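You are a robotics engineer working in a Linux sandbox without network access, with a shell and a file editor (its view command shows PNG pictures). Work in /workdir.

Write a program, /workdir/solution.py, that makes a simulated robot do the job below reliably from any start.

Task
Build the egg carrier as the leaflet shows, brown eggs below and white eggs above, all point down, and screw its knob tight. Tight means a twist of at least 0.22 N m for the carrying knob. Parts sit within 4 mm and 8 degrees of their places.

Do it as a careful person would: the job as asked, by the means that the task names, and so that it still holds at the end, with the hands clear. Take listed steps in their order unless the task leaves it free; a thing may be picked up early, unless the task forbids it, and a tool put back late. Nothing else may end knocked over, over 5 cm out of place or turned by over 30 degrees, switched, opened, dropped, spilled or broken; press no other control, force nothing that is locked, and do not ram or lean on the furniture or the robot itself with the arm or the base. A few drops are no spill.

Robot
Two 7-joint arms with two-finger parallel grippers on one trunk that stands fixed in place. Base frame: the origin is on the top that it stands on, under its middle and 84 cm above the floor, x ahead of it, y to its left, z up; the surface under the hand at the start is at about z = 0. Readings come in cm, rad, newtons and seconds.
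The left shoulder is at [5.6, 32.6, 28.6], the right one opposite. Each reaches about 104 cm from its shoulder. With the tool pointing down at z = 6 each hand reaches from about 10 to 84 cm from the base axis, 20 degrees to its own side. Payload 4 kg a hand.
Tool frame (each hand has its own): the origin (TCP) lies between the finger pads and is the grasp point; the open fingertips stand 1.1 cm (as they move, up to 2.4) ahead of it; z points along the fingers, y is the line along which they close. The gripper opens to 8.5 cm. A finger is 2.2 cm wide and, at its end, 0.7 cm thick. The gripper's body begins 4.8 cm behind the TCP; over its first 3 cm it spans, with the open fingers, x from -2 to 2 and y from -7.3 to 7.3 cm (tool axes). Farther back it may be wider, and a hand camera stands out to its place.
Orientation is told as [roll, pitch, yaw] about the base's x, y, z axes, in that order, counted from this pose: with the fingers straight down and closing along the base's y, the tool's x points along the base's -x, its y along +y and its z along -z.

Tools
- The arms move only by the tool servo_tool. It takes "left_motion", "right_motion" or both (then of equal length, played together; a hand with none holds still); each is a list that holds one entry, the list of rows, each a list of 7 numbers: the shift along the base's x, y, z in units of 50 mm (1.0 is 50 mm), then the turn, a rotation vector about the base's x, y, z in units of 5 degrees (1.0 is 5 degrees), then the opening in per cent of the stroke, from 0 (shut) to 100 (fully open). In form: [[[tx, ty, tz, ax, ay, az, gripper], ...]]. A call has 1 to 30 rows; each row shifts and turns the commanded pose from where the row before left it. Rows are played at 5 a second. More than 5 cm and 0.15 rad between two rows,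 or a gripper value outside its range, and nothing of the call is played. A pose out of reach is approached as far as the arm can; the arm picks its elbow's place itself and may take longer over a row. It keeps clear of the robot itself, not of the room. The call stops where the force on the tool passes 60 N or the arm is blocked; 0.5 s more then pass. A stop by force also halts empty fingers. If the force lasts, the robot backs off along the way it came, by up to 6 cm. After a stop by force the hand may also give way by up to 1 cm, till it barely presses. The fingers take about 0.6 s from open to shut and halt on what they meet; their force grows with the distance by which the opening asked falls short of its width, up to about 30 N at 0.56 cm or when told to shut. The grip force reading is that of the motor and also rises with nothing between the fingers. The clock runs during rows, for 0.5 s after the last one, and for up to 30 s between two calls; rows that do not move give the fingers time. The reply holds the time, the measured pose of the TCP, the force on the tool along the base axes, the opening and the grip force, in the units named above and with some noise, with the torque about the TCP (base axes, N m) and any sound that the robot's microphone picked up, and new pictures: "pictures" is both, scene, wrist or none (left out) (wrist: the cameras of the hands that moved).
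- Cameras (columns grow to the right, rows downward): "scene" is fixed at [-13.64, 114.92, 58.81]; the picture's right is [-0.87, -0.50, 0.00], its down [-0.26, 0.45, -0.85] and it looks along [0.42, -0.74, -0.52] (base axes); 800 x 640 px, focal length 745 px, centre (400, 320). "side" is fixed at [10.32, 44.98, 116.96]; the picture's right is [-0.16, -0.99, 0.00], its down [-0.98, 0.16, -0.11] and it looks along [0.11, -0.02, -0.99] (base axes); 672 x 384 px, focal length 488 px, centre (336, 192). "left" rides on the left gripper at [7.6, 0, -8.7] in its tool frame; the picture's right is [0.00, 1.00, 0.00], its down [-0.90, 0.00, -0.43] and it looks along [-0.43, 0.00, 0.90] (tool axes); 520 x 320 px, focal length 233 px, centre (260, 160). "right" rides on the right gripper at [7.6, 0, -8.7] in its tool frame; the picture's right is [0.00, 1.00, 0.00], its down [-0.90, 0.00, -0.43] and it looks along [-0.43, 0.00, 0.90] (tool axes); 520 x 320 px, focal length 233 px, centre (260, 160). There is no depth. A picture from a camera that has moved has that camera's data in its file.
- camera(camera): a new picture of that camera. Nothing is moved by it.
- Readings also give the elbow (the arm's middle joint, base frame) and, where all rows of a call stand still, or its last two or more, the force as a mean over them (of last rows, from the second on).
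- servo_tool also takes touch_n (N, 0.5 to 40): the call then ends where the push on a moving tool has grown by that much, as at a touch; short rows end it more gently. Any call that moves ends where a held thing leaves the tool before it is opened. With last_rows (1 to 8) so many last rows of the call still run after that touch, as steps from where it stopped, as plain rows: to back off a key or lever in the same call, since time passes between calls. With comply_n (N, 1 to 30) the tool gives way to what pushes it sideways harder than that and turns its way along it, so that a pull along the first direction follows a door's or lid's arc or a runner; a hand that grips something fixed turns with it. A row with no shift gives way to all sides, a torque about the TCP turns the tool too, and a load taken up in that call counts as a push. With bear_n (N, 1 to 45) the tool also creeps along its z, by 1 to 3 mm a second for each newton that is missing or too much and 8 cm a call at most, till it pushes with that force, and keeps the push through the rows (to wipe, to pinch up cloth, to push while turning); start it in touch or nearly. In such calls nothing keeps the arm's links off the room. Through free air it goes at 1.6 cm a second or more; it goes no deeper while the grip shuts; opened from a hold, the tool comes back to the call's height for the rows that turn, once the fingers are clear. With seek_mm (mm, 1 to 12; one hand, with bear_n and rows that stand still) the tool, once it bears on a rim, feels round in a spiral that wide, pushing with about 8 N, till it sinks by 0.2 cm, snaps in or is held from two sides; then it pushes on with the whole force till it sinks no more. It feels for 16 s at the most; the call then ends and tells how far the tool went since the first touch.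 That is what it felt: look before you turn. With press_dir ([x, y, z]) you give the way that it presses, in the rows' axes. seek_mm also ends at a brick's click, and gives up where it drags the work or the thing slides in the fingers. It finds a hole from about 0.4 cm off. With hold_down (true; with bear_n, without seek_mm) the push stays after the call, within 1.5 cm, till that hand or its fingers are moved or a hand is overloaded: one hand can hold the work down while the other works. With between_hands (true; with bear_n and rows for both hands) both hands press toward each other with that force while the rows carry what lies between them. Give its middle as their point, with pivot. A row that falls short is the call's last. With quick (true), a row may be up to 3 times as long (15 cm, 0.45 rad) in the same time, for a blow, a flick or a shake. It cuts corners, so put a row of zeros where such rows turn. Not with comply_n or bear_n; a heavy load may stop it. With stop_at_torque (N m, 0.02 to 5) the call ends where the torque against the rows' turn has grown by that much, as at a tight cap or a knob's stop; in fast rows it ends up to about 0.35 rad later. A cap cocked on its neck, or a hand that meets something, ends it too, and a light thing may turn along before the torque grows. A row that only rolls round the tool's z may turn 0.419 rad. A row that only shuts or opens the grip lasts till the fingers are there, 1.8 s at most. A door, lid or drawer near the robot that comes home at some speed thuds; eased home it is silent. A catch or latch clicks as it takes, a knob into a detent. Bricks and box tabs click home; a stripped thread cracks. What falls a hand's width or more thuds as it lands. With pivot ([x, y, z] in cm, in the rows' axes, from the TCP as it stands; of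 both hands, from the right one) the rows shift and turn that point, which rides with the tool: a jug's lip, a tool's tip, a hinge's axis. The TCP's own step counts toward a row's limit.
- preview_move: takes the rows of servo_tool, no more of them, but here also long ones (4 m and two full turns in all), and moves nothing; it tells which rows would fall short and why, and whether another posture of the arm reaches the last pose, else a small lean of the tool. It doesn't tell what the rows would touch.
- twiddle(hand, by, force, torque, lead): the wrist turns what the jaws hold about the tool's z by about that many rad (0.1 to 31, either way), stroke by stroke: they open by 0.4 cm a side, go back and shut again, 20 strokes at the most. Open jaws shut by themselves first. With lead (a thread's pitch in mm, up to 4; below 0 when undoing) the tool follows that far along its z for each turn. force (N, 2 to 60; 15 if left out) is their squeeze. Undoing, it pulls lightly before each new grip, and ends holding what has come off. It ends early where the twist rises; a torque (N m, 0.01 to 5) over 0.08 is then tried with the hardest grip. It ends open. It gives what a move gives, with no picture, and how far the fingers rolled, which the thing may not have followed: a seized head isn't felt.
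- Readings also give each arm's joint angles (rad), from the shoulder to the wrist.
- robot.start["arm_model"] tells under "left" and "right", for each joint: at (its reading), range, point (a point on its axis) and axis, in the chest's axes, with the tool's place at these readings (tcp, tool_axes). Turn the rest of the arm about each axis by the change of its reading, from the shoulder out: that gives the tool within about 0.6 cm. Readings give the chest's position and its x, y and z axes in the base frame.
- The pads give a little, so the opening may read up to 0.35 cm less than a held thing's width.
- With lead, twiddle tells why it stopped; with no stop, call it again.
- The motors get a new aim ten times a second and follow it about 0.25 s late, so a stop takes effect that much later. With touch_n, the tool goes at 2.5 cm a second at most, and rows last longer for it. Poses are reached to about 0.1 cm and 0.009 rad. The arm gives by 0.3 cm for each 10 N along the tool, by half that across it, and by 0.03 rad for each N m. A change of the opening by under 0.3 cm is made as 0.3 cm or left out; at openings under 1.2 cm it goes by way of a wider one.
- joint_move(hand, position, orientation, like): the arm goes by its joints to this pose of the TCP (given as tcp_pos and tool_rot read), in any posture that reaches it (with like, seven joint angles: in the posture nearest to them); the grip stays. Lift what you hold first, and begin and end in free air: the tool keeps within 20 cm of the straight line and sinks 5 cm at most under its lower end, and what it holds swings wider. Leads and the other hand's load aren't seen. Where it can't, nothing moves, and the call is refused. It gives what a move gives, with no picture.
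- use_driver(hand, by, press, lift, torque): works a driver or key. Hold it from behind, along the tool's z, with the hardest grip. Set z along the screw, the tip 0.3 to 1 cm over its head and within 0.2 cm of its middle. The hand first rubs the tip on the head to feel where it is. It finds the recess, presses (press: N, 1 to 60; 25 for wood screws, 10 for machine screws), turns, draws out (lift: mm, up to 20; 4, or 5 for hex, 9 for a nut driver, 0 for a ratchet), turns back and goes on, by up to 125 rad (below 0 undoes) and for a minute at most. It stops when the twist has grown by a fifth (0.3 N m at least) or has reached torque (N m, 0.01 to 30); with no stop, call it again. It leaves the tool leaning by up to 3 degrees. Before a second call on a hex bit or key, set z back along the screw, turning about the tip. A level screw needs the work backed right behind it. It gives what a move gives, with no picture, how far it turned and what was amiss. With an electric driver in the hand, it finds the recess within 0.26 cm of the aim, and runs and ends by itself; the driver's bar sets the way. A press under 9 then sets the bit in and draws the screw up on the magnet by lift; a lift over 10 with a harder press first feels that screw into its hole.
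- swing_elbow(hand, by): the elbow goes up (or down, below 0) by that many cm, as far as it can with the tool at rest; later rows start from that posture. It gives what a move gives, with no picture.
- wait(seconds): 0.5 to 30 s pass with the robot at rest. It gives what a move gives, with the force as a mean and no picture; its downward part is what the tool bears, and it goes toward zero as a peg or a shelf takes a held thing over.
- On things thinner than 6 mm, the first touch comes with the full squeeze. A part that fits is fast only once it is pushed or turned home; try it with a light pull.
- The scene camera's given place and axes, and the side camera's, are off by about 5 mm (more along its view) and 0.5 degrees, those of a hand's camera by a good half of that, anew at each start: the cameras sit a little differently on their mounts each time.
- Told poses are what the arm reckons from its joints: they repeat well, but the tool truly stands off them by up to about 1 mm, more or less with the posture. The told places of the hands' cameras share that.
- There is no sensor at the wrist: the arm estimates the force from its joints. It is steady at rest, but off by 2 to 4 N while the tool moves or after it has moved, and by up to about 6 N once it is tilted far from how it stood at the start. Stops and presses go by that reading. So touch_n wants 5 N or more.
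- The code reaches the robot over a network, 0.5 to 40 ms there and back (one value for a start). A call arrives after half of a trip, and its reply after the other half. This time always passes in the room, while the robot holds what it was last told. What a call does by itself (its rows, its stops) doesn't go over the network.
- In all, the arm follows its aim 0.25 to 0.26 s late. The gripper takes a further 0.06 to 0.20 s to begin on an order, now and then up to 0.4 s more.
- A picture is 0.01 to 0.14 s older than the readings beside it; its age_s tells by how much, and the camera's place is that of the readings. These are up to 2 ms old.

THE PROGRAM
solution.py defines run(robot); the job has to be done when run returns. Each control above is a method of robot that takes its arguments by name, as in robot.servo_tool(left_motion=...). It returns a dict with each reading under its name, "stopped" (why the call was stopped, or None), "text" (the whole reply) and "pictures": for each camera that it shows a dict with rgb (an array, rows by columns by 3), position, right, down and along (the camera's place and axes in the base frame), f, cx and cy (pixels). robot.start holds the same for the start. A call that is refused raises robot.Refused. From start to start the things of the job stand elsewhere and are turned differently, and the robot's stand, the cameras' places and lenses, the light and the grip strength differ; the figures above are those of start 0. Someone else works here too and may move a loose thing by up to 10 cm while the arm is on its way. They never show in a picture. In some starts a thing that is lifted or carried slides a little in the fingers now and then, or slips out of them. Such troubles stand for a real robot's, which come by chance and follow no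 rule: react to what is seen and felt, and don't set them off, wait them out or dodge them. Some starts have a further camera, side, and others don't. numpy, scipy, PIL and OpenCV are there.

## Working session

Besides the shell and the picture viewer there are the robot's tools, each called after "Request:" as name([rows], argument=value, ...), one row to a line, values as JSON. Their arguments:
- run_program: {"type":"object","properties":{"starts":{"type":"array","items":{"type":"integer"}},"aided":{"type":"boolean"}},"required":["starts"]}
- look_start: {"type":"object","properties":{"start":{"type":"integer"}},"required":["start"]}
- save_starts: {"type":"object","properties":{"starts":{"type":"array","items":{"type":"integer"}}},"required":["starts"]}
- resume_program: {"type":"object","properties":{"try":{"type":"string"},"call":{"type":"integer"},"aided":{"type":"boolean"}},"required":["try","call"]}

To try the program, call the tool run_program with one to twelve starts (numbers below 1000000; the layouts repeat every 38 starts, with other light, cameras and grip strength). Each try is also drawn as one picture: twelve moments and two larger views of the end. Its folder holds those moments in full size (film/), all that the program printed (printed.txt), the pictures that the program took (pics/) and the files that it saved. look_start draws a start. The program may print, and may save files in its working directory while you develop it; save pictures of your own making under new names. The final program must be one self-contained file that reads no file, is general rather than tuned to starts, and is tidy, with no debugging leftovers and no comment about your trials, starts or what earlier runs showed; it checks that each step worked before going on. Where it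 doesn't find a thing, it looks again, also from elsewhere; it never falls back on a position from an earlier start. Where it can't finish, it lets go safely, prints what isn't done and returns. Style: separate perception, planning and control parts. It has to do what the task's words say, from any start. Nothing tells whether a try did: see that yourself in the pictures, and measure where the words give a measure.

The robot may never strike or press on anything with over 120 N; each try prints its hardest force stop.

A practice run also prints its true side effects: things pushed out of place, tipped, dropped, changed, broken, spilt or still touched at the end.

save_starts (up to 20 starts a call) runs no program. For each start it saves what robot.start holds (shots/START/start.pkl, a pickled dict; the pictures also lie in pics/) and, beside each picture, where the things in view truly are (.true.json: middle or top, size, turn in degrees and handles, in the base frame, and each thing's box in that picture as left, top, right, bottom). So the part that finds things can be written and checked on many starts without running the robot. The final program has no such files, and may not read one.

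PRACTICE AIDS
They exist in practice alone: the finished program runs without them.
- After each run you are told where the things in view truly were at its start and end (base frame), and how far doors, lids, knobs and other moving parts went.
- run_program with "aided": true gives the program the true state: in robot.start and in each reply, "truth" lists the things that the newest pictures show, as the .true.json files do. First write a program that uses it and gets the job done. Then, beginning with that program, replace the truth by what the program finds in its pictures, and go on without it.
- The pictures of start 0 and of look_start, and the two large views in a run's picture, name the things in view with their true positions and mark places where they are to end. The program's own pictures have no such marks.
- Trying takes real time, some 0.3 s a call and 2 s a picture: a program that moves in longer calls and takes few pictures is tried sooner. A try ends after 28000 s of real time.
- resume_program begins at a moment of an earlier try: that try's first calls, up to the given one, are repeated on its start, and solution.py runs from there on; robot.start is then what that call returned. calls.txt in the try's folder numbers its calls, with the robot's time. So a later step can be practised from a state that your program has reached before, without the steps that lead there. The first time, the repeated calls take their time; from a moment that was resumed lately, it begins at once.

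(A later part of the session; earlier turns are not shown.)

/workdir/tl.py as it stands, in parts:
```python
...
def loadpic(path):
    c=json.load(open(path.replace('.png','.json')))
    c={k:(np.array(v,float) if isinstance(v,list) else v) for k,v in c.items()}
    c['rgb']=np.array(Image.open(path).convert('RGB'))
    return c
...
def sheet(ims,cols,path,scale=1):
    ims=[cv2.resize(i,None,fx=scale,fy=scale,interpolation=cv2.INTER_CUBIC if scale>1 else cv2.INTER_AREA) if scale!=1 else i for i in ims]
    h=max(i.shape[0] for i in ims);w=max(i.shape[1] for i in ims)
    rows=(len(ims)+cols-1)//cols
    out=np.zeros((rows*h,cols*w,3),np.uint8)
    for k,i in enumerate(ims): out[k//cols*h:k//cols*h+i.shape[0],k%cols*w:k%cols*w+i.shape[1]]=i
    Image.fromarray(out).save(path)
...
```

```bash
cd /workdir && cat src/c_robot.py src/e_space.py
```

```text
# =============================================================================
# Models: the robot
# =============================================================================

FULL_OPENING = 8.53
CAMERA_AT = np.array([7.6, 0.0, -8.7])
CAMERA_LOOKS = unit([-0.43, 0.0, 0.90])


def finger_advance(opening):
    """How much farther ahead the fingers stand at this opening than when fully open."""
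    return np.sqrt(5.75 ** 2 - (3.7 - (FULL_OPENING - opening) / 2) ** 2) - 4.4


def finger_tip(opening):
    return 1.1 + finger_advance(opening)


def finger_pads(opening):
    """Points on the two finger ends, in the tool frame."""
    tip, inner = finger_tip(opening), opening / 2
    return np.array([(x, side * y, tip - back, 0.0) for side in (-1, 1) for y in (inner, inner + 0.75)
                     for x in (-1.1, 0.0, 1.1) for back in (0.0, 0.9, 1.9, 3.0)])


def hand_balls(opening):
    """Balls (x, y, z, radius) that cover the hand behind its finger ends, in the tool frame."""
    advance, half = finger_advance(opening), opening / 2
    knuckle = np.array([half + 2.45, advance - 4.0])
    crank = np.array([6.2 - 0.21 * (FULL_OPENING - opening) / 2, -8.7 + 0.55 * (FULL_OPENING - opening) / 2])
    joint, pivot = np.array([half + 0.8, advance - 3.3]), np.array([1.3, -7.7])
    links = [(np.array([half + 0.7, advance - 1.6]), 0.6, 0.6), (joint, 1.3, 0.7)]
    links += [(joint + (pivot - joint) * t, 1.35, 0.65) for t in (0.25, 0.5, 0.75, 1.0)]
    links += [((joint + knuckle) / 2, 0.6, 0.8)]
    links += [(knuckle + (crank - knuckle) * t, 0.6, 0.85) for t in (0.0, 0.33, 0.67, 1.0)]
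    balls = [(x * wide, side * y, z, r) for (y, z), wide, r in links for side in (-1, 1) for x in (-1, 1)]
    balls += [(0, y, -8.2, 1.9) for y in (-2.3, 0, 2.3)] + [(0, y, -6.5, 1.75) for y in (-1.0, 1.0)]
    balls += [(x, y, -11.0, 1.2) for x, y, _ in circle(2.7, n=10)]
    balls += [(0, 0, z, 4.0) for z in (-14.0, -16.5, -19.0, -22.0)] + [(0, 0, -26.0, 5.0)]
    balls += [(-4.95, y, z, 0.75) for y in (-0.8, 0.0, 0.8) for z in (-8.95, -10.5, -12.1)]      # plug
    balls += [(-3.8, 0, -9.3, 1.1), (5.2, 0, -11.3, 1.0), (8.2, 0, -9.9, 2.1)]                   # camera
    balls += [(5.6, y, -15.0, 1.9) for y in (-3.2, -1.1, 1.1, 3.2)]
    return np.array(balls, float)


def hand_body(opening):
    return np.vstack([finger_pads(opening), hand_balls(opening)])


HAND_ROUGH = np.array([(0, 0, -1.0, 3.5), (0, 4.0, -5.5, 3.2), (0, -4.0, -5.5, 3.2), (0, 0, -11.0, 4.0),
                       (7.0, 0, -10.5, 3.0), (0, 0, -17.0, 4.5)])


def carried(balls, p, R):
    """Balls given in the tool frame, for the tool poses p, R: centres (n, m, 3)."""
    return p[:, None] + balls[:, :3] @ np.swapaxes(R, 1, 2)


class Chain:
    """Kinematics of one arm, for many postures at once."""

    LINK_BALLS = [(1, 3, 0.3, 5.8), (1, 3, 0.5, 5.6), (1, 3, 0.7, 5.8), (1, 3, 0.86, 6.0), (1, 3, 1.0, 6.8),
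                  (3, 5, 0.22, 6.0), (3, 5, 0.42, 5.0), (3, 5, 0.62, 4.8), (3, 5, 0.82, 5.2), (3, 5, 1.0, 5.7)]

    def __init__(self, model, chest):
        R, shift, points, axes = np.eye(3), np.zeros(3), [], []
        for point, axis, at in zip(np.array(model["point"]), model["axis"], model["at"]):
            points.append(R @ point + shift)
            axes.append(R @ axis)
            back = turn(-at * unit(axis))
            shift, R = shift + R @ (point - back @ point), R @ back
        points.append(R @ model["tcp"] + shift)
        self.base = points[0] + chest
        self.links = np.diff(points, axis=0)
        self.signs = np.sign(np.sum(axes, axis=1))
        self.low, self.high = np.array(model["range"]).T
        rise = self.links[:, 2]
        self.shoulder = self.base + rise[0] * UP
        self.upper, self.fore, self.hand = rise[1:3].sum(), rise[3:5].sum(), rise[5:7].sum()

    def frames(self, q):
        """Tool position, tool orientation, and a point and the direction of each joint's axis."""
        q = np.atleast_2d(q) * self.signs
        cos, sin = np.cos(q)[..., None], np.sin(q)[..., None]
        x, y, z, p = (np.tile(v, (len(q), 1)) for v in (X, Y, UP, self.base))
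        points, axes = [], []
        for i, link in enumerate(self.links):
            c, s = cos[:, i], sin[:, i]
            points.append(p)
            axes.append((y if i % 2 else z) * self.signs[i])
            if i % 2:
                z, x = c * z + s * x, c * x - s * z
            else:
                x, y = c * x + s * y, c * y - s * x
            p = p + x * link[0] + y * link[1] + z * link[2]
        return p, np.stack([-x, -y, z], 2), np.stack(points, 1), np.stack(axes, 1)

    def link_balls(self, points):
        centres = [points[:, a] + (points[:, b] - points[:, a]) * t for a, b, t, _ in self.LINK_BALLS]
        return np.stack(centres, 1), np.array([ball[3] for ball in self.LINK_BALLS])

    def track(self, q, p, R, steps=2):
        """Least joint motion from q to the poses p, R, as the servo does it; also the miss."""
        for step in range(steps + 1):
            now, axes_now, points, axes = self.frames(q)
            error = np.hstack([(p - now) / 100, 0.5 * np.cross(axes_now, R, axis=1).sum(2)])
            if step == steps:
                return q, length(error * [100, 100, 100, 30, 30, 30])
            J = np.concatenate([np.cross(axes, now[:, None] - points) / 100, axes], 2)
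            gram = np.swapaxes(J, 1, 2) @ J + 1e-5 * np.eye(6)
            q = q + np.clip((J @ np.linalg.solve(gram, error[..., None]))[..., 0], -0.4, 0.4)

    def slack(self, q):
        """How far the nearest joint is from its end, in rad."""
        return np.minimum(q - self.low, self.high - q).min(-1)

    def postures(self, p, R, swivels=(-70, -45, -20, 0, 20, 45, 70), slack=0.04):
        """All postures with the elbow at these swivel angles (0 is up) that reach the poses.
        Returns the index of the pose and the joint angles of each."""
        reach = p - self.hand * R[:, :, 2] - self.shoulder
        span = length(reach)
        index = np.repeat(np.flatnonzero((span > 23) & (span < self.upper + self.fore - 1.0)), len(swivels))
        swivel = np.radians(np.resize(swivels, len(index)))[:, None]
        span, along = span[index, None], unit(reach[index])
        aside = unit(np.cross(along, UP))
        out = np.cos(swivel) * np.cross(aside, along) + np.sin(swivel) * aside
        cos = (self.upper ** 2 + span ** 2 - self.fore ** 2) / (2 * self.upper * span)
        upper = cos * along + np.sqrt(1 - cos ** 2) * out
        fore = unit(span * along - self.upper * upper)
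        hinge = unit(np.cross(upper, fore))
        first = np.stack([np.cross(hinge, upper), hinge, upper], 2)
        second = np.stack([np.cross(hinge, fore), hinge, fore], 1) @ (R[index] * [-1, -1, 1])
        bend = np.radians(angle(upper, fore))[:, None]
        q = np.vstack([np.hstack([a, bend, b]) for a in self._euler(first) for b in self._euler(second)])
        q, index = (q * self.signs + np.pi) % (2 * np.pi) - np.pi, np.tile(index, 4)
        near = self.slack(q) > -0.05
        q, index = q[near], index[near]
        if len(q):
            q, miss = self.track(q, p[index], R[index], steps=3)
            good = (miss < 0.03) & (self.slack(q) > slack)
            q, index = q[good], index[good]
        return index, q

    @staticmethod
    def _euler(R):
        angles = np.stack([np.arctan2(R[:, 1, 2], R[:, 0, 2]), np.arccos(np.clip(R[:, 2, 2], -1, 1)),
                           np.arctan2(R[:, 2, 1], -R[:, 2, 0])], 1)
        return angles, angles * [1, -1, 1] + [np.pi, 0, np.pi]


CAMERA_MAST = [bar((-2, 0, 0), (-2, 0, 13), 6.0, 0.8), box((-13.5, -3.5, 10), (8.5, 6.5, 16), 0.8),
               bar((-1.5, 0, 13), (-22, 0, 100), 2.5, 1.5)]


def column(chain):
    """An arm's pedestal and shoulder."""
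    x, y, z = chain.shoulder
    return [bar((x, y, 0), (x, y, z - 7), 4.8, 0.3), box((x - 6.5, y - 3, 0), (x, y + 3, 10), 0.3),
            Solid("egg", chain.shoulder - UP, (6.8, 6.8, 8.0), berth=0.3)]


def arm_solids(chain, q):
    """An arm at rest, as an obstacle for the other one."""
    p, R, points, _ = (a[0] for a in chain.frames(q))
    overhang = 6 * unit(points[3] - points[1]), 5 * unit(points[5] - points[3])
    return column(chain) + [bar(points[1], points[3] + overhang[0], 6.5, 1.5),
                            bar(points[3], points[5] + overhang[1], 6.0, 1.5),
                            bar(points[5], p - 12 * R[:, 2], 5.0, 1.5),
                            Solid("box", p + R @ (3, 0, -7), (7.0, 7.3, 9.5), R, 1.5)]
# =============================================================================
# Planning: room to move
# =============================================================================

JOINT_COST = np.array([1.0, 1.0, 0.8, 0.8, 0.4, 0.5, 0.25])
JOINT_SWEEP = np.array([60.0, 70.0, 50.0, 55.0, 30.0, 32.0, 10.0])   # cm of motion per rad, at most


def joint_distance(a, b):
    return length((a - b) * JOINT_COST)


class Space:
    """The room that one arm has among a set of solids."""

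    def __init__(self, chain, solids):
        self.chain = chain
        self.room = Obstacles(solids)
        self.own = Obstacles(column(chain))

    def hand_gap(self, p, R, balls, limit=3.0):
        """Clearance of the balls that ride with the tool, at each of the poses."""
        centres = carried(balls, p, R)
        return np.minimum(self.room.clearance(centres, balls[:, 3], limit),
                          self.own.clearance(centres, balls[:, 3], limit))

    def arm_gap(self, q):
        """Clearance of the links from the room, and of the arm from itself, in each posture."""
        p, R, points, _ = self.chain.frames(q)
        centres, radii = self.chain.link_balls(points)
        hand = carried(HAND_ROUGH, p, R)
        upper = length(hand[:, :, None] - centres[:, None, :5]) - HAND_ROUGH[:, 3:] - radii[:5]
        return np.min([self.room.clearance(centres, radii), self.own.clearance(centres[:, 7:], radii[7:]),
                       upper.min((1, 2))], 0)

    def gap(self, q, balls):
        p, R, _, _ = self.chain.frames(q)
        return np.minimum(self.hand_gap(p, R, balls), self.arm_gap(q))

    def follow(self, q, poses):
        """Plays tool poses from the postures q as the servo would.  Returns the last postures
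        and, for each, the least room for the links and the least slack of the joints."""
        gap, slack = self.arm_gap(q), self.chain.slack(q)
        for p, R in poses:
            q, miss = self.chain.track(q, p, R)
            gap = np.minimum(gap, self.arm_gap(q))
            slack = np.minimum(slack, np.where(miss < 0.05, self.chain.slack(q), -1.0))
        return q, gap, slack


class Router:
    """Finds a way between two postures that is made of a few straight joint motions."""

    def __init__(self, space, balls, start, goal, margin):
        self.space, self.balls, self.margin = space, balls, margin
        self.ends = np.array([start, goal])
        self.end_gaps = space.gap(self.ends, balls) - 0.15
        self.rng = np.random.default_rng(0)

    def way(self, tries):
        """The postures to go through after the start, or None.  Grows a tree from each end."""
        start, goal = self.ends
        if self._advance(start, goal) is goal:
            return [goal]
        trees = [[(start,)], [(goal,)]]
        for n, aim in enumerate(self._aims(tries)):
            side = n % 2
            reached = self._grow(trees[side], aim, 1.2)
            met = reached and self._grow(trees[1 - side], reached[-1], np.inf)
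            if met and met[-1] is reached[-1]:
                way = list(reached + met[-2::-1])
                return self._straighten(way[::-1] if side else way)[1:]
        return None

    def _free(self, q):
        eased = self.end_gaps + 0.12 * (np.abs(q[:, None] - self.ends) @ JOINT_SWEEP)
        return self.space.gap(q, self.balls) >= np.minimum(eased.min(1), self.margin)

    def _advance(self, a, b):
        """How far the arm gets from a toward b: b itself, a posture on the way, or None."""
        q = np.linspace(a, b, 3 + int(np.abs(b - a) @ JOINT_SWEEP / 3.5))
        for first in range(1, len(q), 24):
            free = self._free(q[first:first + 24])
            if not free.all():
                last = int(0.8 * (first + np.argmin(free) - 1))
                return q[last] if last > 1 else None
        return b

    def _grow(self, tree, aim, stride):
        far = joint_distance(np.array([branch[-1] for branch in tree]), aim)
        branch = tree[np.argmin(far)]
        if far.min() > stride:
            aim = branch[-1] + (aim - branch[-1]) * stride / far.min()
        end = self._advance(branch[-1], aim)
        if end is not None:
            tree.append(branch + (end,))
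            return tree[-1]
        return None

    def _aims(self, n):
        """Postures to grow toward: the ends with the hand drawn back, then ones round the direct way."""
        chain, rng, (start, goal) = self.space.chain, self.rng, self.ends
        q = np.tile(self.ends, (n // 2, 1))
        p, R, _, _ = chain.frames(q)
        back = rng.uniform(3, 18, (n, 1)) * UP - rng.uniform(0, 8, (n, 1)) * R[:, :, 2] - rng.uniform(0, 9, (n, 1)) * X
        drawn = chain.track(q, p + back + rng.normal(0, 2, (n, 3)), R, steps=4)[0]
        between = start + (goal - start) * rng.uniform(-0.1, 1.1, (n, 1))
        between += rng.normal(0, 1, (n, 7)) * np.minimum(0.25 + 0.006 * np.arange(n), 1.3)[:, None]
        aims = np.where((rng.random(n) < 0.1 + 0.9 ** np.arange(n))[:, None], drawn, between)
        return np.clip(aims, chain.low + 0.1, chain.high - 0.1)

    def _straighten(self, way):
        def passable(*stops):
            return all(self._advance(a, b) is b for a, b in zip(stops, stops[1:]))

        for share in (0.6, 0.5, 0.3, 0.0):
            i = 0
            while i < len(way) - 2:
                far = next((j for j in range(len(way) - 1, i + 1, -1) if passable(way[i], way[j])), i + 1)
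                way, i = way[:i + 1] + way[far:], i + 1
            for i in range(1, len(way) - 1 if share else 0):
                before, after = way[i - 1], way[i + 1]
                split = joint_distance(before, way[i]) / (joint_distance(before, way[i]) + joint_distance(way[i], after))
                pull = share * (before + split * (after - before) - way[i])
                for joints in (np.ones(7), np.arange(7) == 6, np.arange(7) >= 4, np.arange(7) % 2 == 0):
                    if passable(before, way[i] + pull * joints, after):
                        way[i] = way[i] + pull * joints
                        break
        return way


def route(space, balls, start, goal):
    """A way with a wide berth if there is one, else with a narrow one."""
    for margin, tries in ((2.2, 120), (1.0, 400)):
        way = Router(space, balls, start, goal, margin).way(tries)
        if way is not None:
            return way
    return None
```

```bash
cd /workdir && cat tl.py tools_truth.py meas.py exp/common.py exp/fake.py
```

```text
import json,glob,pickle,numpy as np,cv2
from PIL import Image
from tools_truth import *
def loadpic(path):
    c=json.load(open(path.replace('.png','.json')))
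    c={k:(np.array(v,float) if isinstance(v,list) else v) for k,v in c.items()}
    c['rgb']=np.array(Image.open(path).convert('RGB'))
    return c
def ray(c,u,v):
    d=c['along']+c['right']*(u-c['cx'])/c['f']+c['down']*(v-c['cy'])/c['f']
    return d/np.linalg.norm(d)
def onz(c,u,v,z):
    d=ray(c,u,v); return c['position']+d*(z-c['position'][2])/d[2]
def proj(c,P):
    P=np.asarray(P,float)-c['position']
    w=P@c['along']
    return np.stack([c['cx']+c['f']*(P@c['right'])/w,c['cy']+c['f']*(P@c['down'])/w],-1)
def tri(obs):
    A=np.zeros((3,3));b=np.zeros(3)
    for c,u,v in obs:
        d=ray(c,u,v);M=np.eye(3)-np.outer(d,d);A+=M;b+=M@c['position']
    return np.linalg.solve(A,b)
def topdown(c,z,x0,x1,y0,y1,s):
    xs=np.arange(x1,x0,-1/s);ys=np.arange(y1,y0,-1/s)
    X,Y=np.meshgrid(xs,ys,indexing='ij')
    uv=proj(c,np.stack([X,Y,X*0+z],-1)).astype(np.float32)-.5
    return cv2.remap(c['rgb'],uv[...,0],uv[...,1],cv2.INTER_LINEAR)
def sheet(ims,cols,path,scale=1):
    ims=[cv2.resize(i,None,fx=scale,fy=scale,interpolation=cv2.INTER_CUBIC if scale>1 else cv2.INTER_AREA) if scale!=1 else i for i in ims]
    h=max(i.shape[0] for i in ims);w=max(i.shape[1] for i in ims)
    rows=(len(ims)+cols-1)//cols
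    out=np.zeros((rows*h,cols*w,3),np.uint8)
    for k,i in enumerate(ims): out[k//cols*h:k//cols*h+i.shape[0],k%cols*w:k%cols*w+i.shape[1]]=i
    Image.fromarray(out).save(path)
def offs(s):
    return min(t['centre'][1] for t in truth(s) if abs(t['centre'][2]-4.6)<.1 and t['tilt']<3)-64.8
def roomcam(s,name):
    c=dict(start(s)['pictures'][name]);c['position']=c['position']-np.array([0,offs(s),0]);return c
import json,glob,pickle,numpy as np
def truth(s):
    th={}
    for f in sorted(glob.glob(f'shots/{s}/pics/*.true.json')):
        for t in json.load(open(f))['things']:
            th[(t['name'],tuple(t['centre']))]=t
    return list(th.values())
def start(s): return pickle.load(open(f'shots/{s}/start.pkl','rb'))
from tl import *
from scipy.optimize import least_squares
exec(open('src/a_head.py').read())
np.set_printoptions(precision=3,suppress=True,linewidth=160)
def cyl(eye,r,z0,z1,centre=(0,0),n=40,hole=False,sides=True,only=None):
    ring=circle(r,0,n,centre);out=circle(1,0,n);tan=np.cross(UP,out)
    e=eye[:2]-centre;facing=(out[:,:2]@e>r)!=hole
    top=facing!=(eye[2]>z1);bot=facing!=(eye[2]<z0)
    if only=='top': top[:]=True;bot[:]=False;sides=False
    P=[ring[top]+z1*UP,ring[bot]+z0*UP];T=[tan[top],tan[bot]]
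    rho=length(e)
    if sides and not hole and rho>r and z1-z0>1:
        for s in (-1,1):
            a=np.arctan2(e[1],e[0])+s*np.arccos(r/rho);z=np.linspace(z0,z1,int((z1-z0)/.3))[1:-1]
            P.append(np.stack([z*0+centre[0]+r*np.cos(a),z*0+centre[1]+r*np.sin(a),z],1));T.append(np.tile(UP,(len(z),1)))
    return np.vstack(P),np.vstack(T)
def eggline(eye,a,b,k,k2=0,n=48):
    t=np.linspace(0,np.pi,200);z=-a*np.cos(t);r=b*np.sin(t)*(1+k*z/a+k2*(z/a)**2)
    nz=-np.gradient(r);nr=np.gradient(z);m=np.hypot(nz,nr);nz/=m;nr/=m
    d=unit(eye);e=circle(1,0,n)@upright_to(d).T;s=np.full(n,2.4/length(eye))
    for _ in range(3):
        N=np.sqrt(1-s*s)[:,None]*e+s[:,None]*d
        P=unit(N*[1,1,0])*np.interp(N[:,2],nz,r)[:,None]+np.interp(N[:,2],nz,z)[:,None]*UP
        s=(P*N).sum(1)/length(eye)
    return P,unit(np.cross(N,eye-P))
def cam(c,m):
    A=np.stack([c['right'],c['down'],c['along']],1)
    B=A@turn(m[3:]);return dict(c,position=c['position']+A@m[:3],right=B[:,0],down=B[:,1],along=B[:,2])
def edges(img,uv,n,L):
    s=np.arange(-L,L+.01,.5);pts=(uv[:,None]+n[:,None]*s[None,:,None]-.5).astype(np.float32)
    I=cv2.remap(img,pts[...,0],pts[...,1],cv2.INTER_LINEAR,borderMode=cv2.BORDER_REPLICATE)
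    g=length(I[:,2:]-I[:,:-2]);s=s[1:-1]
    pk=(g[:,1:-1]>=g[:,2:])&(g[:,1:-1]>g[:,:-2])
    j=np.argmax(pk*g[:,1:-1]*np.exp(-(s[1:-1]/L*1.5)**2),1)+1;i=np.arange(len(j))
    a,b,c=g[i,j-1],g[i,j],g[i,j+1]
    return s[j]+.25*(a-c)/np.minimum(a-2*b+c,-1e-6),b*pk.any(1)
def free(uv):
    u,v=uv.T;return (u>3)&(u<517)&(v>3)&(v<317)&~((v>192)&(np.abs(u-260)>70))&(v<300)
def solve(pics,model,x0,prior,its=(6,4,3,2.5,2,2),draw=None):
    """model(x,cam,i)->list of (P,T) in world; x dict"""
    keys=list(x0);sizes=[np.size(x0[k]) for k in keys];v0=np.concatenate([np.ravel(x0[k]) for k in keys]).astype(float)
    sig=np.concatenate([np.broadcast_to(prior[k],(n,)) for k,n in zip(keys,sizes)])
    un=lambda v:{k:(a if len(a)>1 else a[0]) for k,a in zip(keys,np.split(v,np.cumsum(sizes)[:-1]))}
    imgs=[cv2.GaussianBlur(c['rgb'].astype(np.float32),(0,0),.6) for c in pics]
    v=v0.copy()
    def pts(v,eyes=None):
        x=un(v);o=[]
        for i,c in enumerate(pics):
            m=x['m'+c.get('side','')].copy()
            if 'd%d'%i in x: m=m+x['d%d'%i]
            c=cam(c,m);r=model(x,c,i,eyes[i] if eyes else None);o.append((c,r))
        return o
    for L in its:
        base=pts(v);eyes=[b[1][2] for b in base];rows=[];res=[];W=[];info=[]
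        for (c,(P,T,_)),img in zip(base,imgs):
            uv=proj(c,P);t=unit(proj(c,P+.01*T)-uv);n=np.stack([t[:,1],-t[:,0]],1)
            d,g=edges(img,uv,n,L);ok=free(uv)&(g>4)&((P-c['position'])@c['along']>1)
            info.append((uv,n,ok,d));res.append(d[ok]);W.append(np.minimum(g[ok]/15,1))
        res=np.concatenate(res);W=np.concatenate(W);J=[]
        for k in range(len(v)):
            h=sig[k]*1e-3;v2=v.copy();v2[k]+=h
            J.append(np.concatenate([((proj(c,r[0])-uv)*n).sum(1)[ok] for (c,r),(uv,n,ok,d) in zip(pts(v2,eyes),info)])/h)
        J=np.array(J).T;dv=np.zeros(len(v))
        for sc in (L/2,L/3,L/4,L/5):
            w=W/(1+((res-J@dv)/sc)**2)**2/.4**2
            H=J.T@(J*w[:,None])+np.diag(sig**-2.);dv=np.linalg.solve(H,J.T@(w*res)+(v0-v)/sig**2)
        v+=dv
    print('median res',np.median(np.abs(res-J@dv)),len(res));sd=un(np.sqrt(np.diag(np.linalg.inv(H))))
    x=un(v)
    for k in x: print(k,np.round(x[k],3),'+-',np.round(sd[k],3))
    if draw:
        ims=[]
        for c,(uv,n,ok,d) in zip(pics,info):
            im=cv2.resize(c['rgb'],None,fx=1.2,fy=1.2)
            for p,e in zip(uv[ok],d[ok]): cv2.circle(im,tuple((p*1.2).astype(int)),1,(0,255,0) if abs(e)<.7 else (255,0,0),-1)
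            ims.append(im)
        sheet(ims,3,draw)
    return x
np.set_printoptions(precision=3,suppress=True,linewidth=170)
def rpy(r): return Rotation.from_euler('xyz',r).as_matrix()@TOOL_DOWN
def to_rpy(R): return Rotation.from_matrix(R@TOOL_DOWN).as_euler('xyz')
class H:
    def __init__(s,robot,side):
        s.robot=robot;s.side=side;s.r=robot.start;s.grip=100.
        s.chain=Chain(ARM[side],np.array([0,0,28.6]));s.sync()
    def sync(s): s.p,s.R=s.pose()
    @property
    def q(s): return np.array(s.r[s.side+'_joint angles'])
    def pose(s): return np.array(s.r[s.side+'_tcp_pos']),rpy(s.r[s.side+'_tool_rot'])
    def say(s,tag):
        r=s.r;d=s.side;a,B=s.pose()
        print(f"{tag:10s} t={r['time_s']:.1f} p={a} err={a-s.p} {turn_between(s.R,B)} F={r[d+'_force']} T={r[d+'_torque']} w={r[d+'_gripper_width']} g={r[d+'_gripper_force']} stop={r['stopped']}")
        ex=[l for l in r['text'].split('\n') if not l.startswith(('left_','right_','time_s','chest')) and 'joints allow' not in l and l.strip()]
        if ex: print('      ',' | '.join(ex)[:420])
    def jm(s,q):
        p,R,_,_=s.chain.frames(q);q0=s.q;t0=s.r['time_s'];p0=s.pose()[0]
        try:
            s.r=s.robot.joint_move(hand=s.side,position=p[0].tolist(),orientation=to_rpy(R[0]).tolist(),like=[float(x) for x in q])
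            s.p,s.R=p[0],R[0];s.say('jm');print('     JM',round(s.r['time_s']-t0,1),(q-q0).round(2).tolist(),round(length(p[0]-p0),1),'dq',np.abs(s.q-q).max().round(2))
            return True
        except s.robot.Refused as e:
            print('REFUSED',e,q0,q);return False
    def rows(s,p,R,step=2.,tr=.1):
        dp=np.array(p,float)-s.p;w=turn_between(s.R,R)
        n=max(1,int(np.ceil(max(length(dp)/step,length(w)/tr))))
        s.p=np.array(p,float);s.R=R
        return [list(dp/5/n)+list(np.degrees(w)/5/n)+[s.grip] for _ in range(n)]
    def play(s,rows,tag='',**k):
        for i in range(0,len(rows),30):
            s.r=s.robot.servo_tool(**{s.side+'_motion':[[[float(x) for x in r] for r in rows[i:i+30]]]},**k)
            s.say(tag)
            if s.r['stopped']: s.sync();break
        return s.r
    def go(s,p,R=None,step=2.,tr=.1,tag='go',**k):
        return s.play(s.rows(p,s.R if R is None else R,step,tr),tag,**k)
    def fingers(s,cm,n=2):
        s.grip=float(np.clip(cm/8.5*100,0,100));s.play([[0]*6+[s.grip]]*n,'grip %.2f'%cm)
    def shot(s,name=None):
        name=name or s.side
        r=s.robot.camera(camera=name);s.truth=r.get('truth');return r['pictures'][name]
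    def best(s,space,poses,balls,n=3):
        """poses: list of candidates, each a list of (p,R); returns (index,q at first pose)"""
        P=np.array([[w[0] for w in c] for c in poses]);R=np.array([[w[1] for w in c] for c in poses])
        hg=np.min([space.hand_gap(P[:,i],R[:,i],balls) for i in range(P.shape[1])],0)
        idx,q=s.chain.postures(P[:,0],R[:,0])
        _,gap,slack=space.follow(q,[(P[idx,i],R[idx,i]) for i in range(1,P.shape[1])])
        sc=np.minimum(hg[idx],1)*3+np.minimum(gap,2.5)+np.minimum(slack,.3)*10-.4*joint_distance(q,s.q)-100*((gap<.5)|(slack<.12))
        k=np.argmax(sc);print('best',idx[k],'hand',hg[idx[k]].round(2),'arm',gap[k].round(2),'slack',slack[k].round(2),q[k])
        return idx[k],q[k]
    def travel(s,space,q,balls):
        way=route(space,balls,s.q,q);print('route',len(way))
        for w in way:
            if not s.jm(w):
                a=s.q
                for t in (.33,.67,1): s.jm(a+(w-a)*t)
def show_truth(tr,names=None):
    for t in tr or []:
        if names is None or any(n in t['name'] for n in names): print('   truth',t['name'],t['centre'],'yaw',t.get('yaw'),'tilt',t.get('tilt'))
def grip_poses(part,tilt,headings,h,depth,dx,width):
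    """tool poses (world) for a part; pad point (dx,0,tip-depth) on part point (0,0,h)"""
    R=part.R@tool_axes(np.asarray(headings,float),np.full(len(headings),float(tilt)))
    return part.at([0,0,h])-R@np.array([dx,0,finger_tip(width)-depth]),R
class W:
    def __init__(s,robot,origin=(27,51.5)):
        s.K=Kitchen(origin);s.parts=[];s.L=H(robot,'left');s.R=H(robot,'right')
        s.stand=Part('stand',np.array([*origin,2.]));s.tray=Part('tray',np.array([33,origin[1]+19.3,2.4]))
    def space(s,h,skip=()):
        o=s.R if h is s.L else s.L
        return Space(h.chain,s.K.solids()+CAMERA_MAST+arm_solids(o.chain,o.q)+[x for p in s.parts+[s.stand,s.tray] if p not in skip for x in p.solids()])
    def pick(s,h,part,tilt,hh,depth,dx,width,extra,close,headings=np.arange(0,360,15),up=7):
        P,R=grip_poses(part,tilt,headings,hh,depth,dx,width)
        k,q=h.best(s.space(h,[part]),[[(p+z*UP,r) for z in (up,up/2,1,0)] for p,r in zip(P,R)],hand_body(width+extra))
        print('heading',headings[k])
        h.travel(s.space(h),q,hand_body(8.5));h.shot()
        h.fingers(width+extra,1);h.go(P[k]+1*UP,R[k]);h.go(P[k],R[k],step=.5)
        h.shot('scene');mine=[t for t in (h.truth or []) if part.kind.split()[-1] in t['name']]
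        if mine and part.kind not in ('knob','lid') and min(length(np.array(t['centre'])-part.p) for t in mine)>.5:
            t=min(mine,key=lambda t:length(np.array(t['centre'])-part.p)+100*any(length(np.array(t['centre'])-o.p)<.5 for o in s.parts));print('MOVED',t)
            h.go(P[k]+up*UP);part.p=np.array(t['centre'])
            return s.pick(h,part,tilt,hh,depth,dx,width,extra,close,headings,up)
        for c in close: h.fingers(c,2)
        h.shot();s.G=part.seen_from(P[k],R[k]);s.parts.remove(part);s.width=width
        h.go(P[k]+up*UP,step=1.5);h.shot()
    def bring(s,h,target,ups,headings,extra=.6):
        G=s.G
        R=target.R@spin(np.asarray(headings,float))@G.R.T;P=target.p-R@G.p
        k,q=h.best(s.space(h),[[(p+z*UP,r) for z in ups] for p,r in zip(P,R)],hand_body(s.width+extra))
        print('heading',headings[k])
        h.travel(s.space(h),q,np.vstack([hand_body(s.width),G.balls()]));h.shot()
        return P[k],R[k]
def start0(robot):
    w=W(robot)
    for x in (24,30,36,42):
        for y in (64.8,70.8,76.8):
            if (x,y) not in ((24,70.8),(36,70.8),(42,64.8)): w.parts.append(Part('brown egg' if x<33 else 'white egg',np.array([x,y,4.6])))
    mk=lambda k,*p:Part(k,np.array(p,float))
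    w.parts+=[mk('white egg',46.4,51.1,4.2),mk('white egg',37.8,50.8,4.2),mk('brown egg',9.3,72.6,2.3)]
    w.n=dict(short=Part('short spacer',np.array([15.6,43.9,1.]),upright_to(unit([1,-.03,0]))),plate=Part('plate',np.array([38.5,16.5,2.5]),spin(-90)),plate2=Part('plate',np.array([26.5,-6.7,2.5]),spin(63)),
      long=mk('long spacer',36.3,58.5,3.5),long2=mk('long spacer',*LONG2,3.5),lid=Part('lid',np.array([*LID,2.5]),spin(-90)),knob=mk('knob',*KNOB,3.2))
    w.parts+=w.n.values()
    return w
import sys,os; sys.path.insert(0,'/workdir'); os.chdir('/workdir')
from tools_truth import start
import importlib, numpy as np, time
import solution as S
class Fake:
    class Refused(Exception): pass
    def __init__(s,n):
        s.start=start(n);s.r=dict(s.start,text='');s.ch={k:S.Chain(s.start['arm_model'][k],np.array([0,0,28.6])) for k in ('left','right')}
    def put(s,side,q):
        p,R,_,_=s.ch[side].frames(q);s.r=dict(s.r);s.r[side+'_joint angles']=list(q);s.r[side+'_tcp_pos']=list(p[0]);s.r[side+'_tool_rot']=list(S.to_rpy(R[0]));return s.r
    def joint_move(s,hand,position,orientation,like): return s.put(hand,np.array(like))
    def servo_tool(s,left_motion=None,right_motion=None,**k):
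        for side,m in (('left',left_motion),('right',right_motion)):
            if m:
                q=np.array([s.r[side+'_joint angles']]);p,R,_,_=s.ch[side].frames(q)
                for r in np.array(m[0]):
                    p=p+r[:3]*5;R=S.turn(np.radians(r[3:6]*5))@R;q,miss=s.ch[side].track(q,p,R)
                s.put(side,q[0])
        return s.r
    def camera(s,camera): return dict(s.r,pictures=s.start['pictures'])
    def wait(s,**k): return s.r
    def twiddle(s,**k): return s.r
t=time.time();S.run(Fake(int(sys.argv[1]) if len(sys.argv)>1 else 0));print('cpu',time.time()-t)
```

View /workdir/start0/pics/000_scene.png

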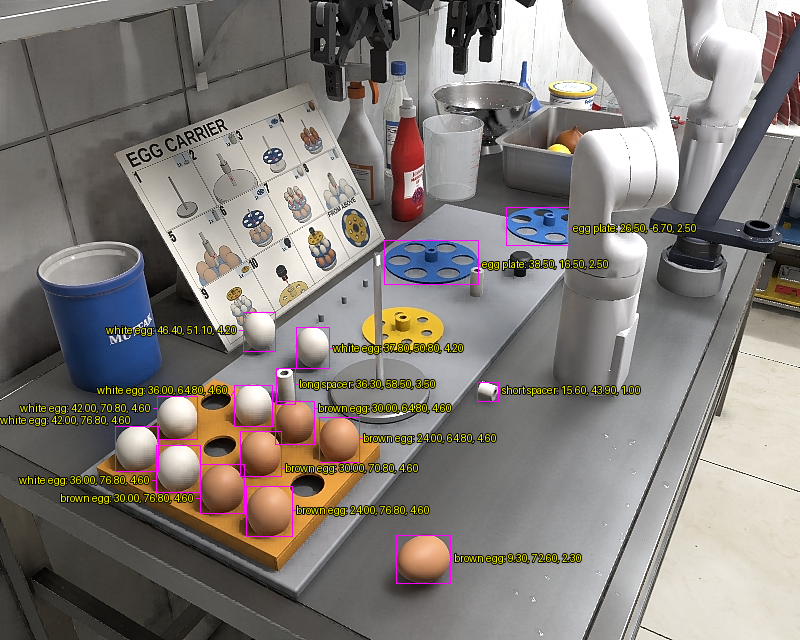

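```bash
cd /workdir && ls runs/003_start0/pics runs/004_start0/pics runs/009_start0/pics runs/011_start38/pics | head -150; cat exp/e5.py exp/arm.py; ls view
```

```text
runs/003_start0/pics:
000_left.json
000_left.png
000_right.json
000_right.png
000_scene.json
000_scene.png
000_side.json
000_side.png
003_left.json
003_left.png
006_left.json
006_left.png
008_left.json
008_left.png
010_left.json
010_left.png
012_left.json
012_left.png
015_left.json
015_left.png
017_left.json
017_left.png
019_left.json
019_left.png
021_left.json
021_left.png
022_scene.json
022_scene.png
025_left.json
025_left.png
029_left.json
029_left.png
031_left.json
031_left.png
033_left.json
033_left.png
036_left.json
036_left.png

runs/004_start0/pics:
000_left.json
000_left.png
000_right.json
000_right.png
000_scene.json
000_scene.png
000_side.json
000_side.png
005_left.json
005_left.png
009_left.json
009_left.png
015_left.json
015_left.png
018_left.json
018_left.png
021_left.json
021_left.png
025_left.json
025_left.png
029_left.json
029_left.png
039_right.json
039_right.png
041_right.json
041_right.png
045_right.json
045_right.png

runs/009_start0/pics:
000_left.json
000_left.png
000_right.json
000_right.png
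000_scene.json
000_scene.png
000_side.json
000_side.png
007_left.json
007_left.png
011_scene.json
011_scene.png
013_left.json
013_left.png
015_left.json
015_left.png
019_left.json
019_left.png
021_left.json
021_left.png
026_left.json
026_left.png
031_left.json
031_left.png
032_scene.json
032_scene.png
037_left.json
037_left.png
042_scene.json
042_scene.png
044_left.json
044_left.png
046_left.json
046_left.png
051_left.json
051_left.png
053_left.json
053_left.png
059_left.json
059_left.png
063_left.json
063_left.png
064_scene.json
064_scene.png
066_left.json
066_left.png
071_scene.json
071_scene.png
073_left.json
073_left.png
075_left.json
075_left.png
077_left.json
077_left.png
081_left.json
081_left.png
085_left.json
085_left.png
087_left.json
087_left.png
092_scene.json
092_scene.png
094_left.json
094_left.png
096_left.json
096_left.png
100_left.json
100_left.png
104_left.json
104_left.png
107_left.json
107_left.png
110_left.json
110_left.png
114_scene.json
114_scene.png
116_left.json
116_left.png
118_left.json
LONG2=(27.27,22.62);LID=(31.87,37.24);KNOB=(23.7,13.06)
def thread(w,h,kind,z,R0=np.eye(3),headings=np.arange(0,360,15)):
    t=Part(kind,np.array([27,51.5,z]),R0);half=t.shape.height/2
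    top=21+half-z
    P,R=w.bring(h,t,[top+2,top-2,top/2,top/4,0],headings)
    h.go(P+(top+.5)*UP,R,step=.7);h.shot()
    h.go(P+(top-1.)*UP,step=.25,touch_n=6,tag='enter')
    if h.r['stopped']:
        h.play([[0]*6+[h.grip]]*2,'seek',bear_n=8,seek_mm=4,press_dir=[0,0,-1]);h.sync();P=np.r_[h.p[:2],P[2]]
    h.go(P+.6*UP,step=.8,tag='down',comply_n=3)
    h.go(h.p-1*UP,step=.15,touch_n=6,tag='seat');h.shot()
    h.fingers(w.width+.8)
    h.go(h.p+2*UP,step=1);h.go(P+(top+3)*UP);h.shot();h.shot('scene');show_truth(h.truth,['spacer','plate'])
    w.parts.append(t)
def eggs(w):
    L=w.L
    w.pick(L,w.n['long'],38,.6,0,.5,2.,1.2,[0],headings=np.arange(0,360,15))
    thread(w,L,'long spacer',4.7)
    w.pick(L,w.n['plate'],38,-.2,0,.5,2.2,1.5,[0],headings=np.arange(0,360,15))
    thread(w,L,'plate',7.9,spin(-90),np.arange(0,360,60))
    plate=w.parts[-1]
    for egg,hole,lean,dz in ((w.parts[2],3,0,-.6),(w.parts[0],2,8,0),(w.parts[2+1],1,20,0),(w.parts[1],4,12,.4)):
        print('egg',egg.p,'lean',lean)
        w.pick(L,egg,10,.3,.9,0,4.28,.9,[3.9])
        t=Part(egg.kind,plate.holes()[hole]+1.2*UP,turn(np.radians(lean)*np.cross(UP,unit((plate.holes()[hole]-plate.p)*[1,1,0]))));print('to',t.p)
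        P,R=w.bring(L,t,[7,3,1,0],np.arange(0,360,15))
        L.go(P+.8*UP,R,step=1.)
        L.go(P+dz*UP,step=.1,touch_n=5,tag='seat');L.shot();show_truth([x for x in L.truth or [] if x['centre'][2]>6])
        L.fingers(5.);L.go(P+7*UP);L.shot();show_truth([x for x in L.truth or [] if x['centre'][2]>6])
        w.parts.append(t)
def knob(w):
    L=w.L
    w.pick(L,w.n['knob'],0,.6,.7,0,3.55,1.5,[0],headings=np.arange(0,360,15))
    t=Part('knob',np.array([27,51.5,22.8]))
    P,R=w.bring(L,t,[3,0,-1.4],np.arange(0,360,15))
    L.go(P+.5*UP,R,step=.7);L.shot();L.shot('scene')
    L.go(P-2*UP,step=.15,touch_n=6,tag='enter');L.shot();L.shot('scene')
    if abs(w.L.robot.start['left_tcp_pos'][1]-77.77)>.02:
        for n in range(5):
            L.play([[0,0,0,0,0,-4.5,0]]*6,'roll',bear_n=5,stop_at_torque=.3);L.sync();L.shot()
            L.fingers(4.5);L.play([[0,0,0,0,0,4.5,L.grip]]*6,'back');L.sync();L.fingers(0)
        L.go(L.p+.5*UP,step=.1,touch_n=8,tag='pull');L.shot('scene')
        return
    for by in (6.28,6.28,12.5,31,31):
        L.r=L.robot.twiddle(hand='left',by=by,force=20,torque=.3,lead=1.25);L.sync();L.say('twiddle');print(L.r['text'][-600:]);L.shot();L.shot('scene')
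    L.go(L.p+4*UP);L.shot()
def run(robot):
    w=start0(robot);L,Rr=w.L,w.R
    k,q=Rr.best(w.space(Rr),[[(np.array([28,-36,30.]),tool_axes(0,0))]*2],hand_body(8.5));Rr.travel(w.space(Rr),q,hand_body(8.5))
    if abs(robot.start['pictures']['scene']['position'][0]+13.64)<.02: eggs(w)
    else: knob(w)
ARM={'left': {'at': [-2.29598, -0.63914, -1.10898, 1.66033, -0.57509, 1.76453, -1.98461], 'range': [[-3.05433, 3.05433], [-2.19911, 2.19911], [-3.05433, 3.05433], [0.03491, 2.53073], [-3.05433, 3.05433], [-2.04204, 2.04204], [-3.05433, 3.05433]], 'point': [[6.0, 33.0, -12.83], [5.6, 32.64, 0.0], [13.44, 22.83, 16.89], [22.28, 13.28, 33.44], [31.05, 31.84, 37.11], [35.25, 41.35, 39.16], [35.26, 41.35, 22.41]], 'axis': [[0.0, 0.0, -1.0], [-0.7484, -0.6632, 0.0], [0.3956, -0.4464, 0.8027], [-0.8101, 0.2423, 0.534], [0.3957, 0.8979, 0.1929], [-0.9151, 0.4032, 0.0004], [-0.0002, 0.0004, -1.0]], 'slides': [False, False, False, False, False, False, False], 'tcp': [35.26, 41.36, 8.21], 'tool_axes': [[-1.0, 0.0012, 0.0002], [0.0012, 1.0, 0.0004], [-0.0002, 0.0004, -1.0]]}, 'right': {'at': [0.91228, 0.46164, 0.02618, 1.20969, -0.01309, 1.46974, 2.25427], 'range': [[-3.05433, 3.05433], [-2.19911, 2.19911], [-3.05433, 3.05433], [0.03491, 2.53073], [-3.05433, 3.05433], [-2.04204, 2.04204], [-3.05433, 3.05433]], 'point': [[6.0, -33.0, -12.83], [6.43, -33.33, 0.0], [12.66, -26.31, 18.84], [17.9, -18.49, 37.67], [30.5, -2.01, 35.57], [37.14, 6.18, 34.51], [37.11, 6.21, 17.76]], 'axis': [[0.0, 0.0, 1.0], [-0.7909, 0.6119, 0.0], [-0.2726, -0.3523, -0.8953], [-0.7763, 0.6302, -0.0117], [-0.628, -0.7717, 0.1003], [-0.7755, 0.6313, 0.0013], [0.0007, -0.0013, 1.0]], 'slides': [False, False, False, False, False, False, False], 'tcp': [37.1, 6.23, 3.56], 'tool_axes': [[-1.0, -0.0002, 0.0007], [-0.0002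, 1.0, 0.0013], [-0.0007, 0.0013, -1.0]]}}
a.png
b.png
leaf0.png
sc0.png
sc12.png
sc16.png
sc20.png
sc24.png
sc28.png
sc32.png
sc36.png
sc4.png
sc8.png
td0.png
td10.png
td20.png
td30.png
```

```bash
cd /workdir && python -c "
from tl import *
fs=sorted(glob.glob('runs/003_start0/pics/*left.png'))[:12]
sheet([loadpic(f)['rgb'] for f in fs],3,'view/a.png')
for f in fs:
    c=loadpic(f);print(f,c['position'].round(1),c['along'].round(2),c['f'])
fs=['runs/011_start38/pics/'+f for f in sorted(__import__('os').listdir('runs/011_start38/pics')) if f.endswith('png')]
print(fs)
"

```

```text
runs/003_start0/pics/000_left.png [27.6 41.3 45.4] [ 0.43 -0.   -0.9 ] 232.9
runs/003_start0/pics/003_left.png [33.5 42.9 26.4] [ 0.87  0.   -0.49] 232.9
runs/003_start0/pics/006_left.png [33.4 29.8 26.4] [ 0.87  0.   -0.49] 232.9
runs/003_start0/pics/008_left.png [33.4 16.8 26.3] [ 0.87  0.   -0.49] 232.9
runs/003_start0/pics/010_left.png [35.6 16.9 17.4] [ 0.87  0.   -0.49] 232.9
runs/003_start0/pics/012_left.png [35.6 29.9 17.4] [ 0.87  0.   -0.49] 232.9
runs/003_start0/pics/015_left.png [35.6 42.9 17.4] [ 0.87  0.   -0.49] 232.9
runs/003_start0/pics/017_left.png [40.3 42.8 28.2] [ 0.87  0.   -0.5 ] 232.9
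runs/003_start0/pics/019_left.png [40.6 29.8 28.4] [ 0.87  0.   -0.49] 232.9
runs/003_start0/pics/021_left.png [40.7 16.8 28.4] [ 0.87  0.   -0.49] 232.9
runs/003_start0/pics/025_left.png [29.7 18.5 33.2] [ 0.37  0.   -0.93] 232.9
runs/003_start0/pics/029_left.png [22.3 51.  36.6] [ 0.43  0.   -0.9 ] 232.9
['runs/011_start38/pics/000_left.png', 'runs/011_start38/pics/000_right.png', 'runs/011_start38/pics/000_scene.png', 'runs/011_start38/pics/000_side.png', 'runs/011_start38/pics/008_left.png', 'runs/011_start38/pics/012_scene.png', 'runs/011_start38/pics/014_left.png', 'runs/011_start38/pics/016_left.png', 'runs/011_start38/pics/021_left.png', 'runs/011_start38/pics/023_left.png', 'runs/011_start38/pics/024_scene.png', 'runs/011_start38/pics/026_left.png', 'runs/011_start38/pics/027_scene.png', 'runs/011_start38/pics/029_left.png', 'runs/011_start38/pics/030_scene.png', 'runs/011_start38/pics/032_left.png', 'runs/011_start38/pics/033_scene.png', 'runs/011_start38/pics/035_left.png', 'runs/011_start38/pics/036_scene.png', 'runs/011_start38/pics/038_left.png', 'runs/011_start38/pics/039_scene.png', 'runs/011_start38/pics/041_left.png', 'runs/011_start38/pics/042_scene.png', 'runs/011_start38/pics/044_left.png']
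```

View /workdir/view/a.png

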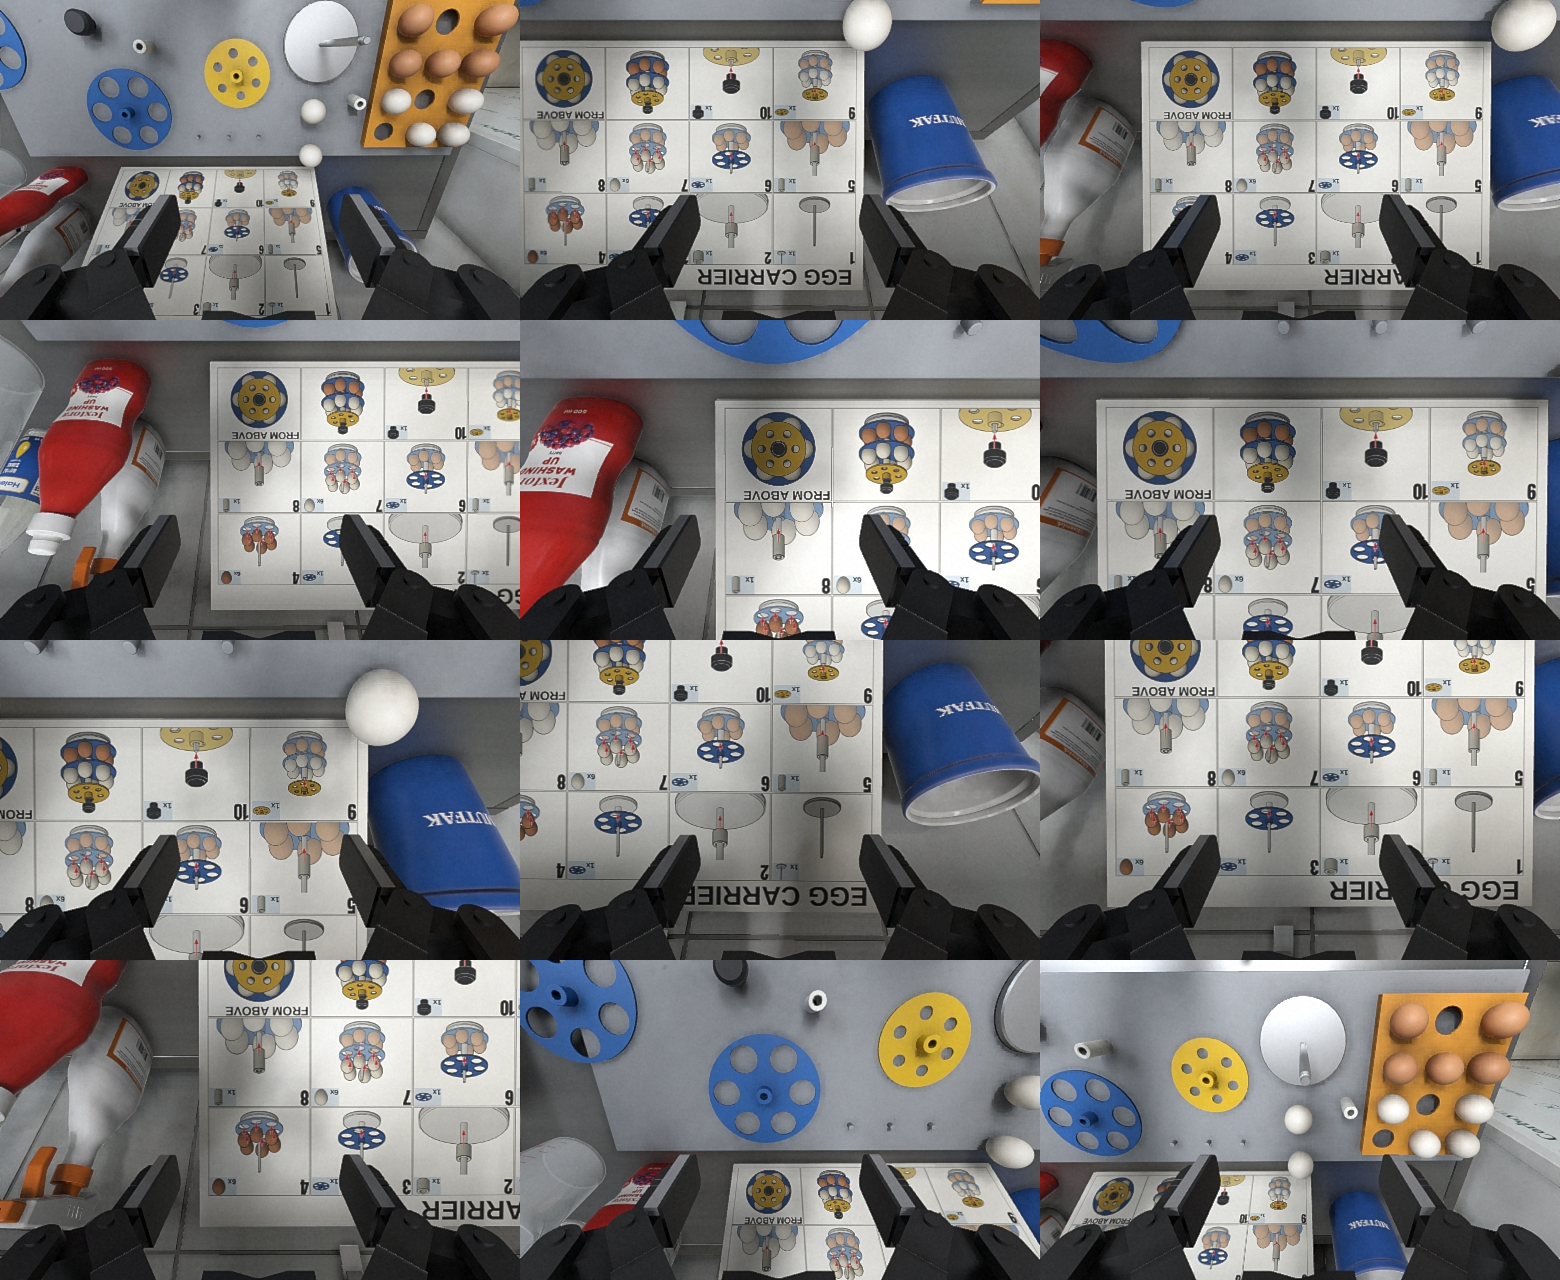

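```bash
cd /workdir && python -c "
from tl import *
fs=sorted(glob.glob('runs/009_start0/pics/*left.png'))[1:]
print(len(fs))
sheet([loadpic(f)['rgb'] for f in fs[:12]],3,'view/a.png')
sheet([loadpic(f)['rgb'] for f in fs[12:24]],3,'view/b.png')
fs=sorted(glob.glob('runs/011_start38/pics/*left.png'))[1:4]+sorted(glob.glob('runs/011_start76/pics/*left.png'))[1:7]
sheet([loadpic(f)['rgb'] for f in fs],3,'view/c.png')
"

```

```text
38
```

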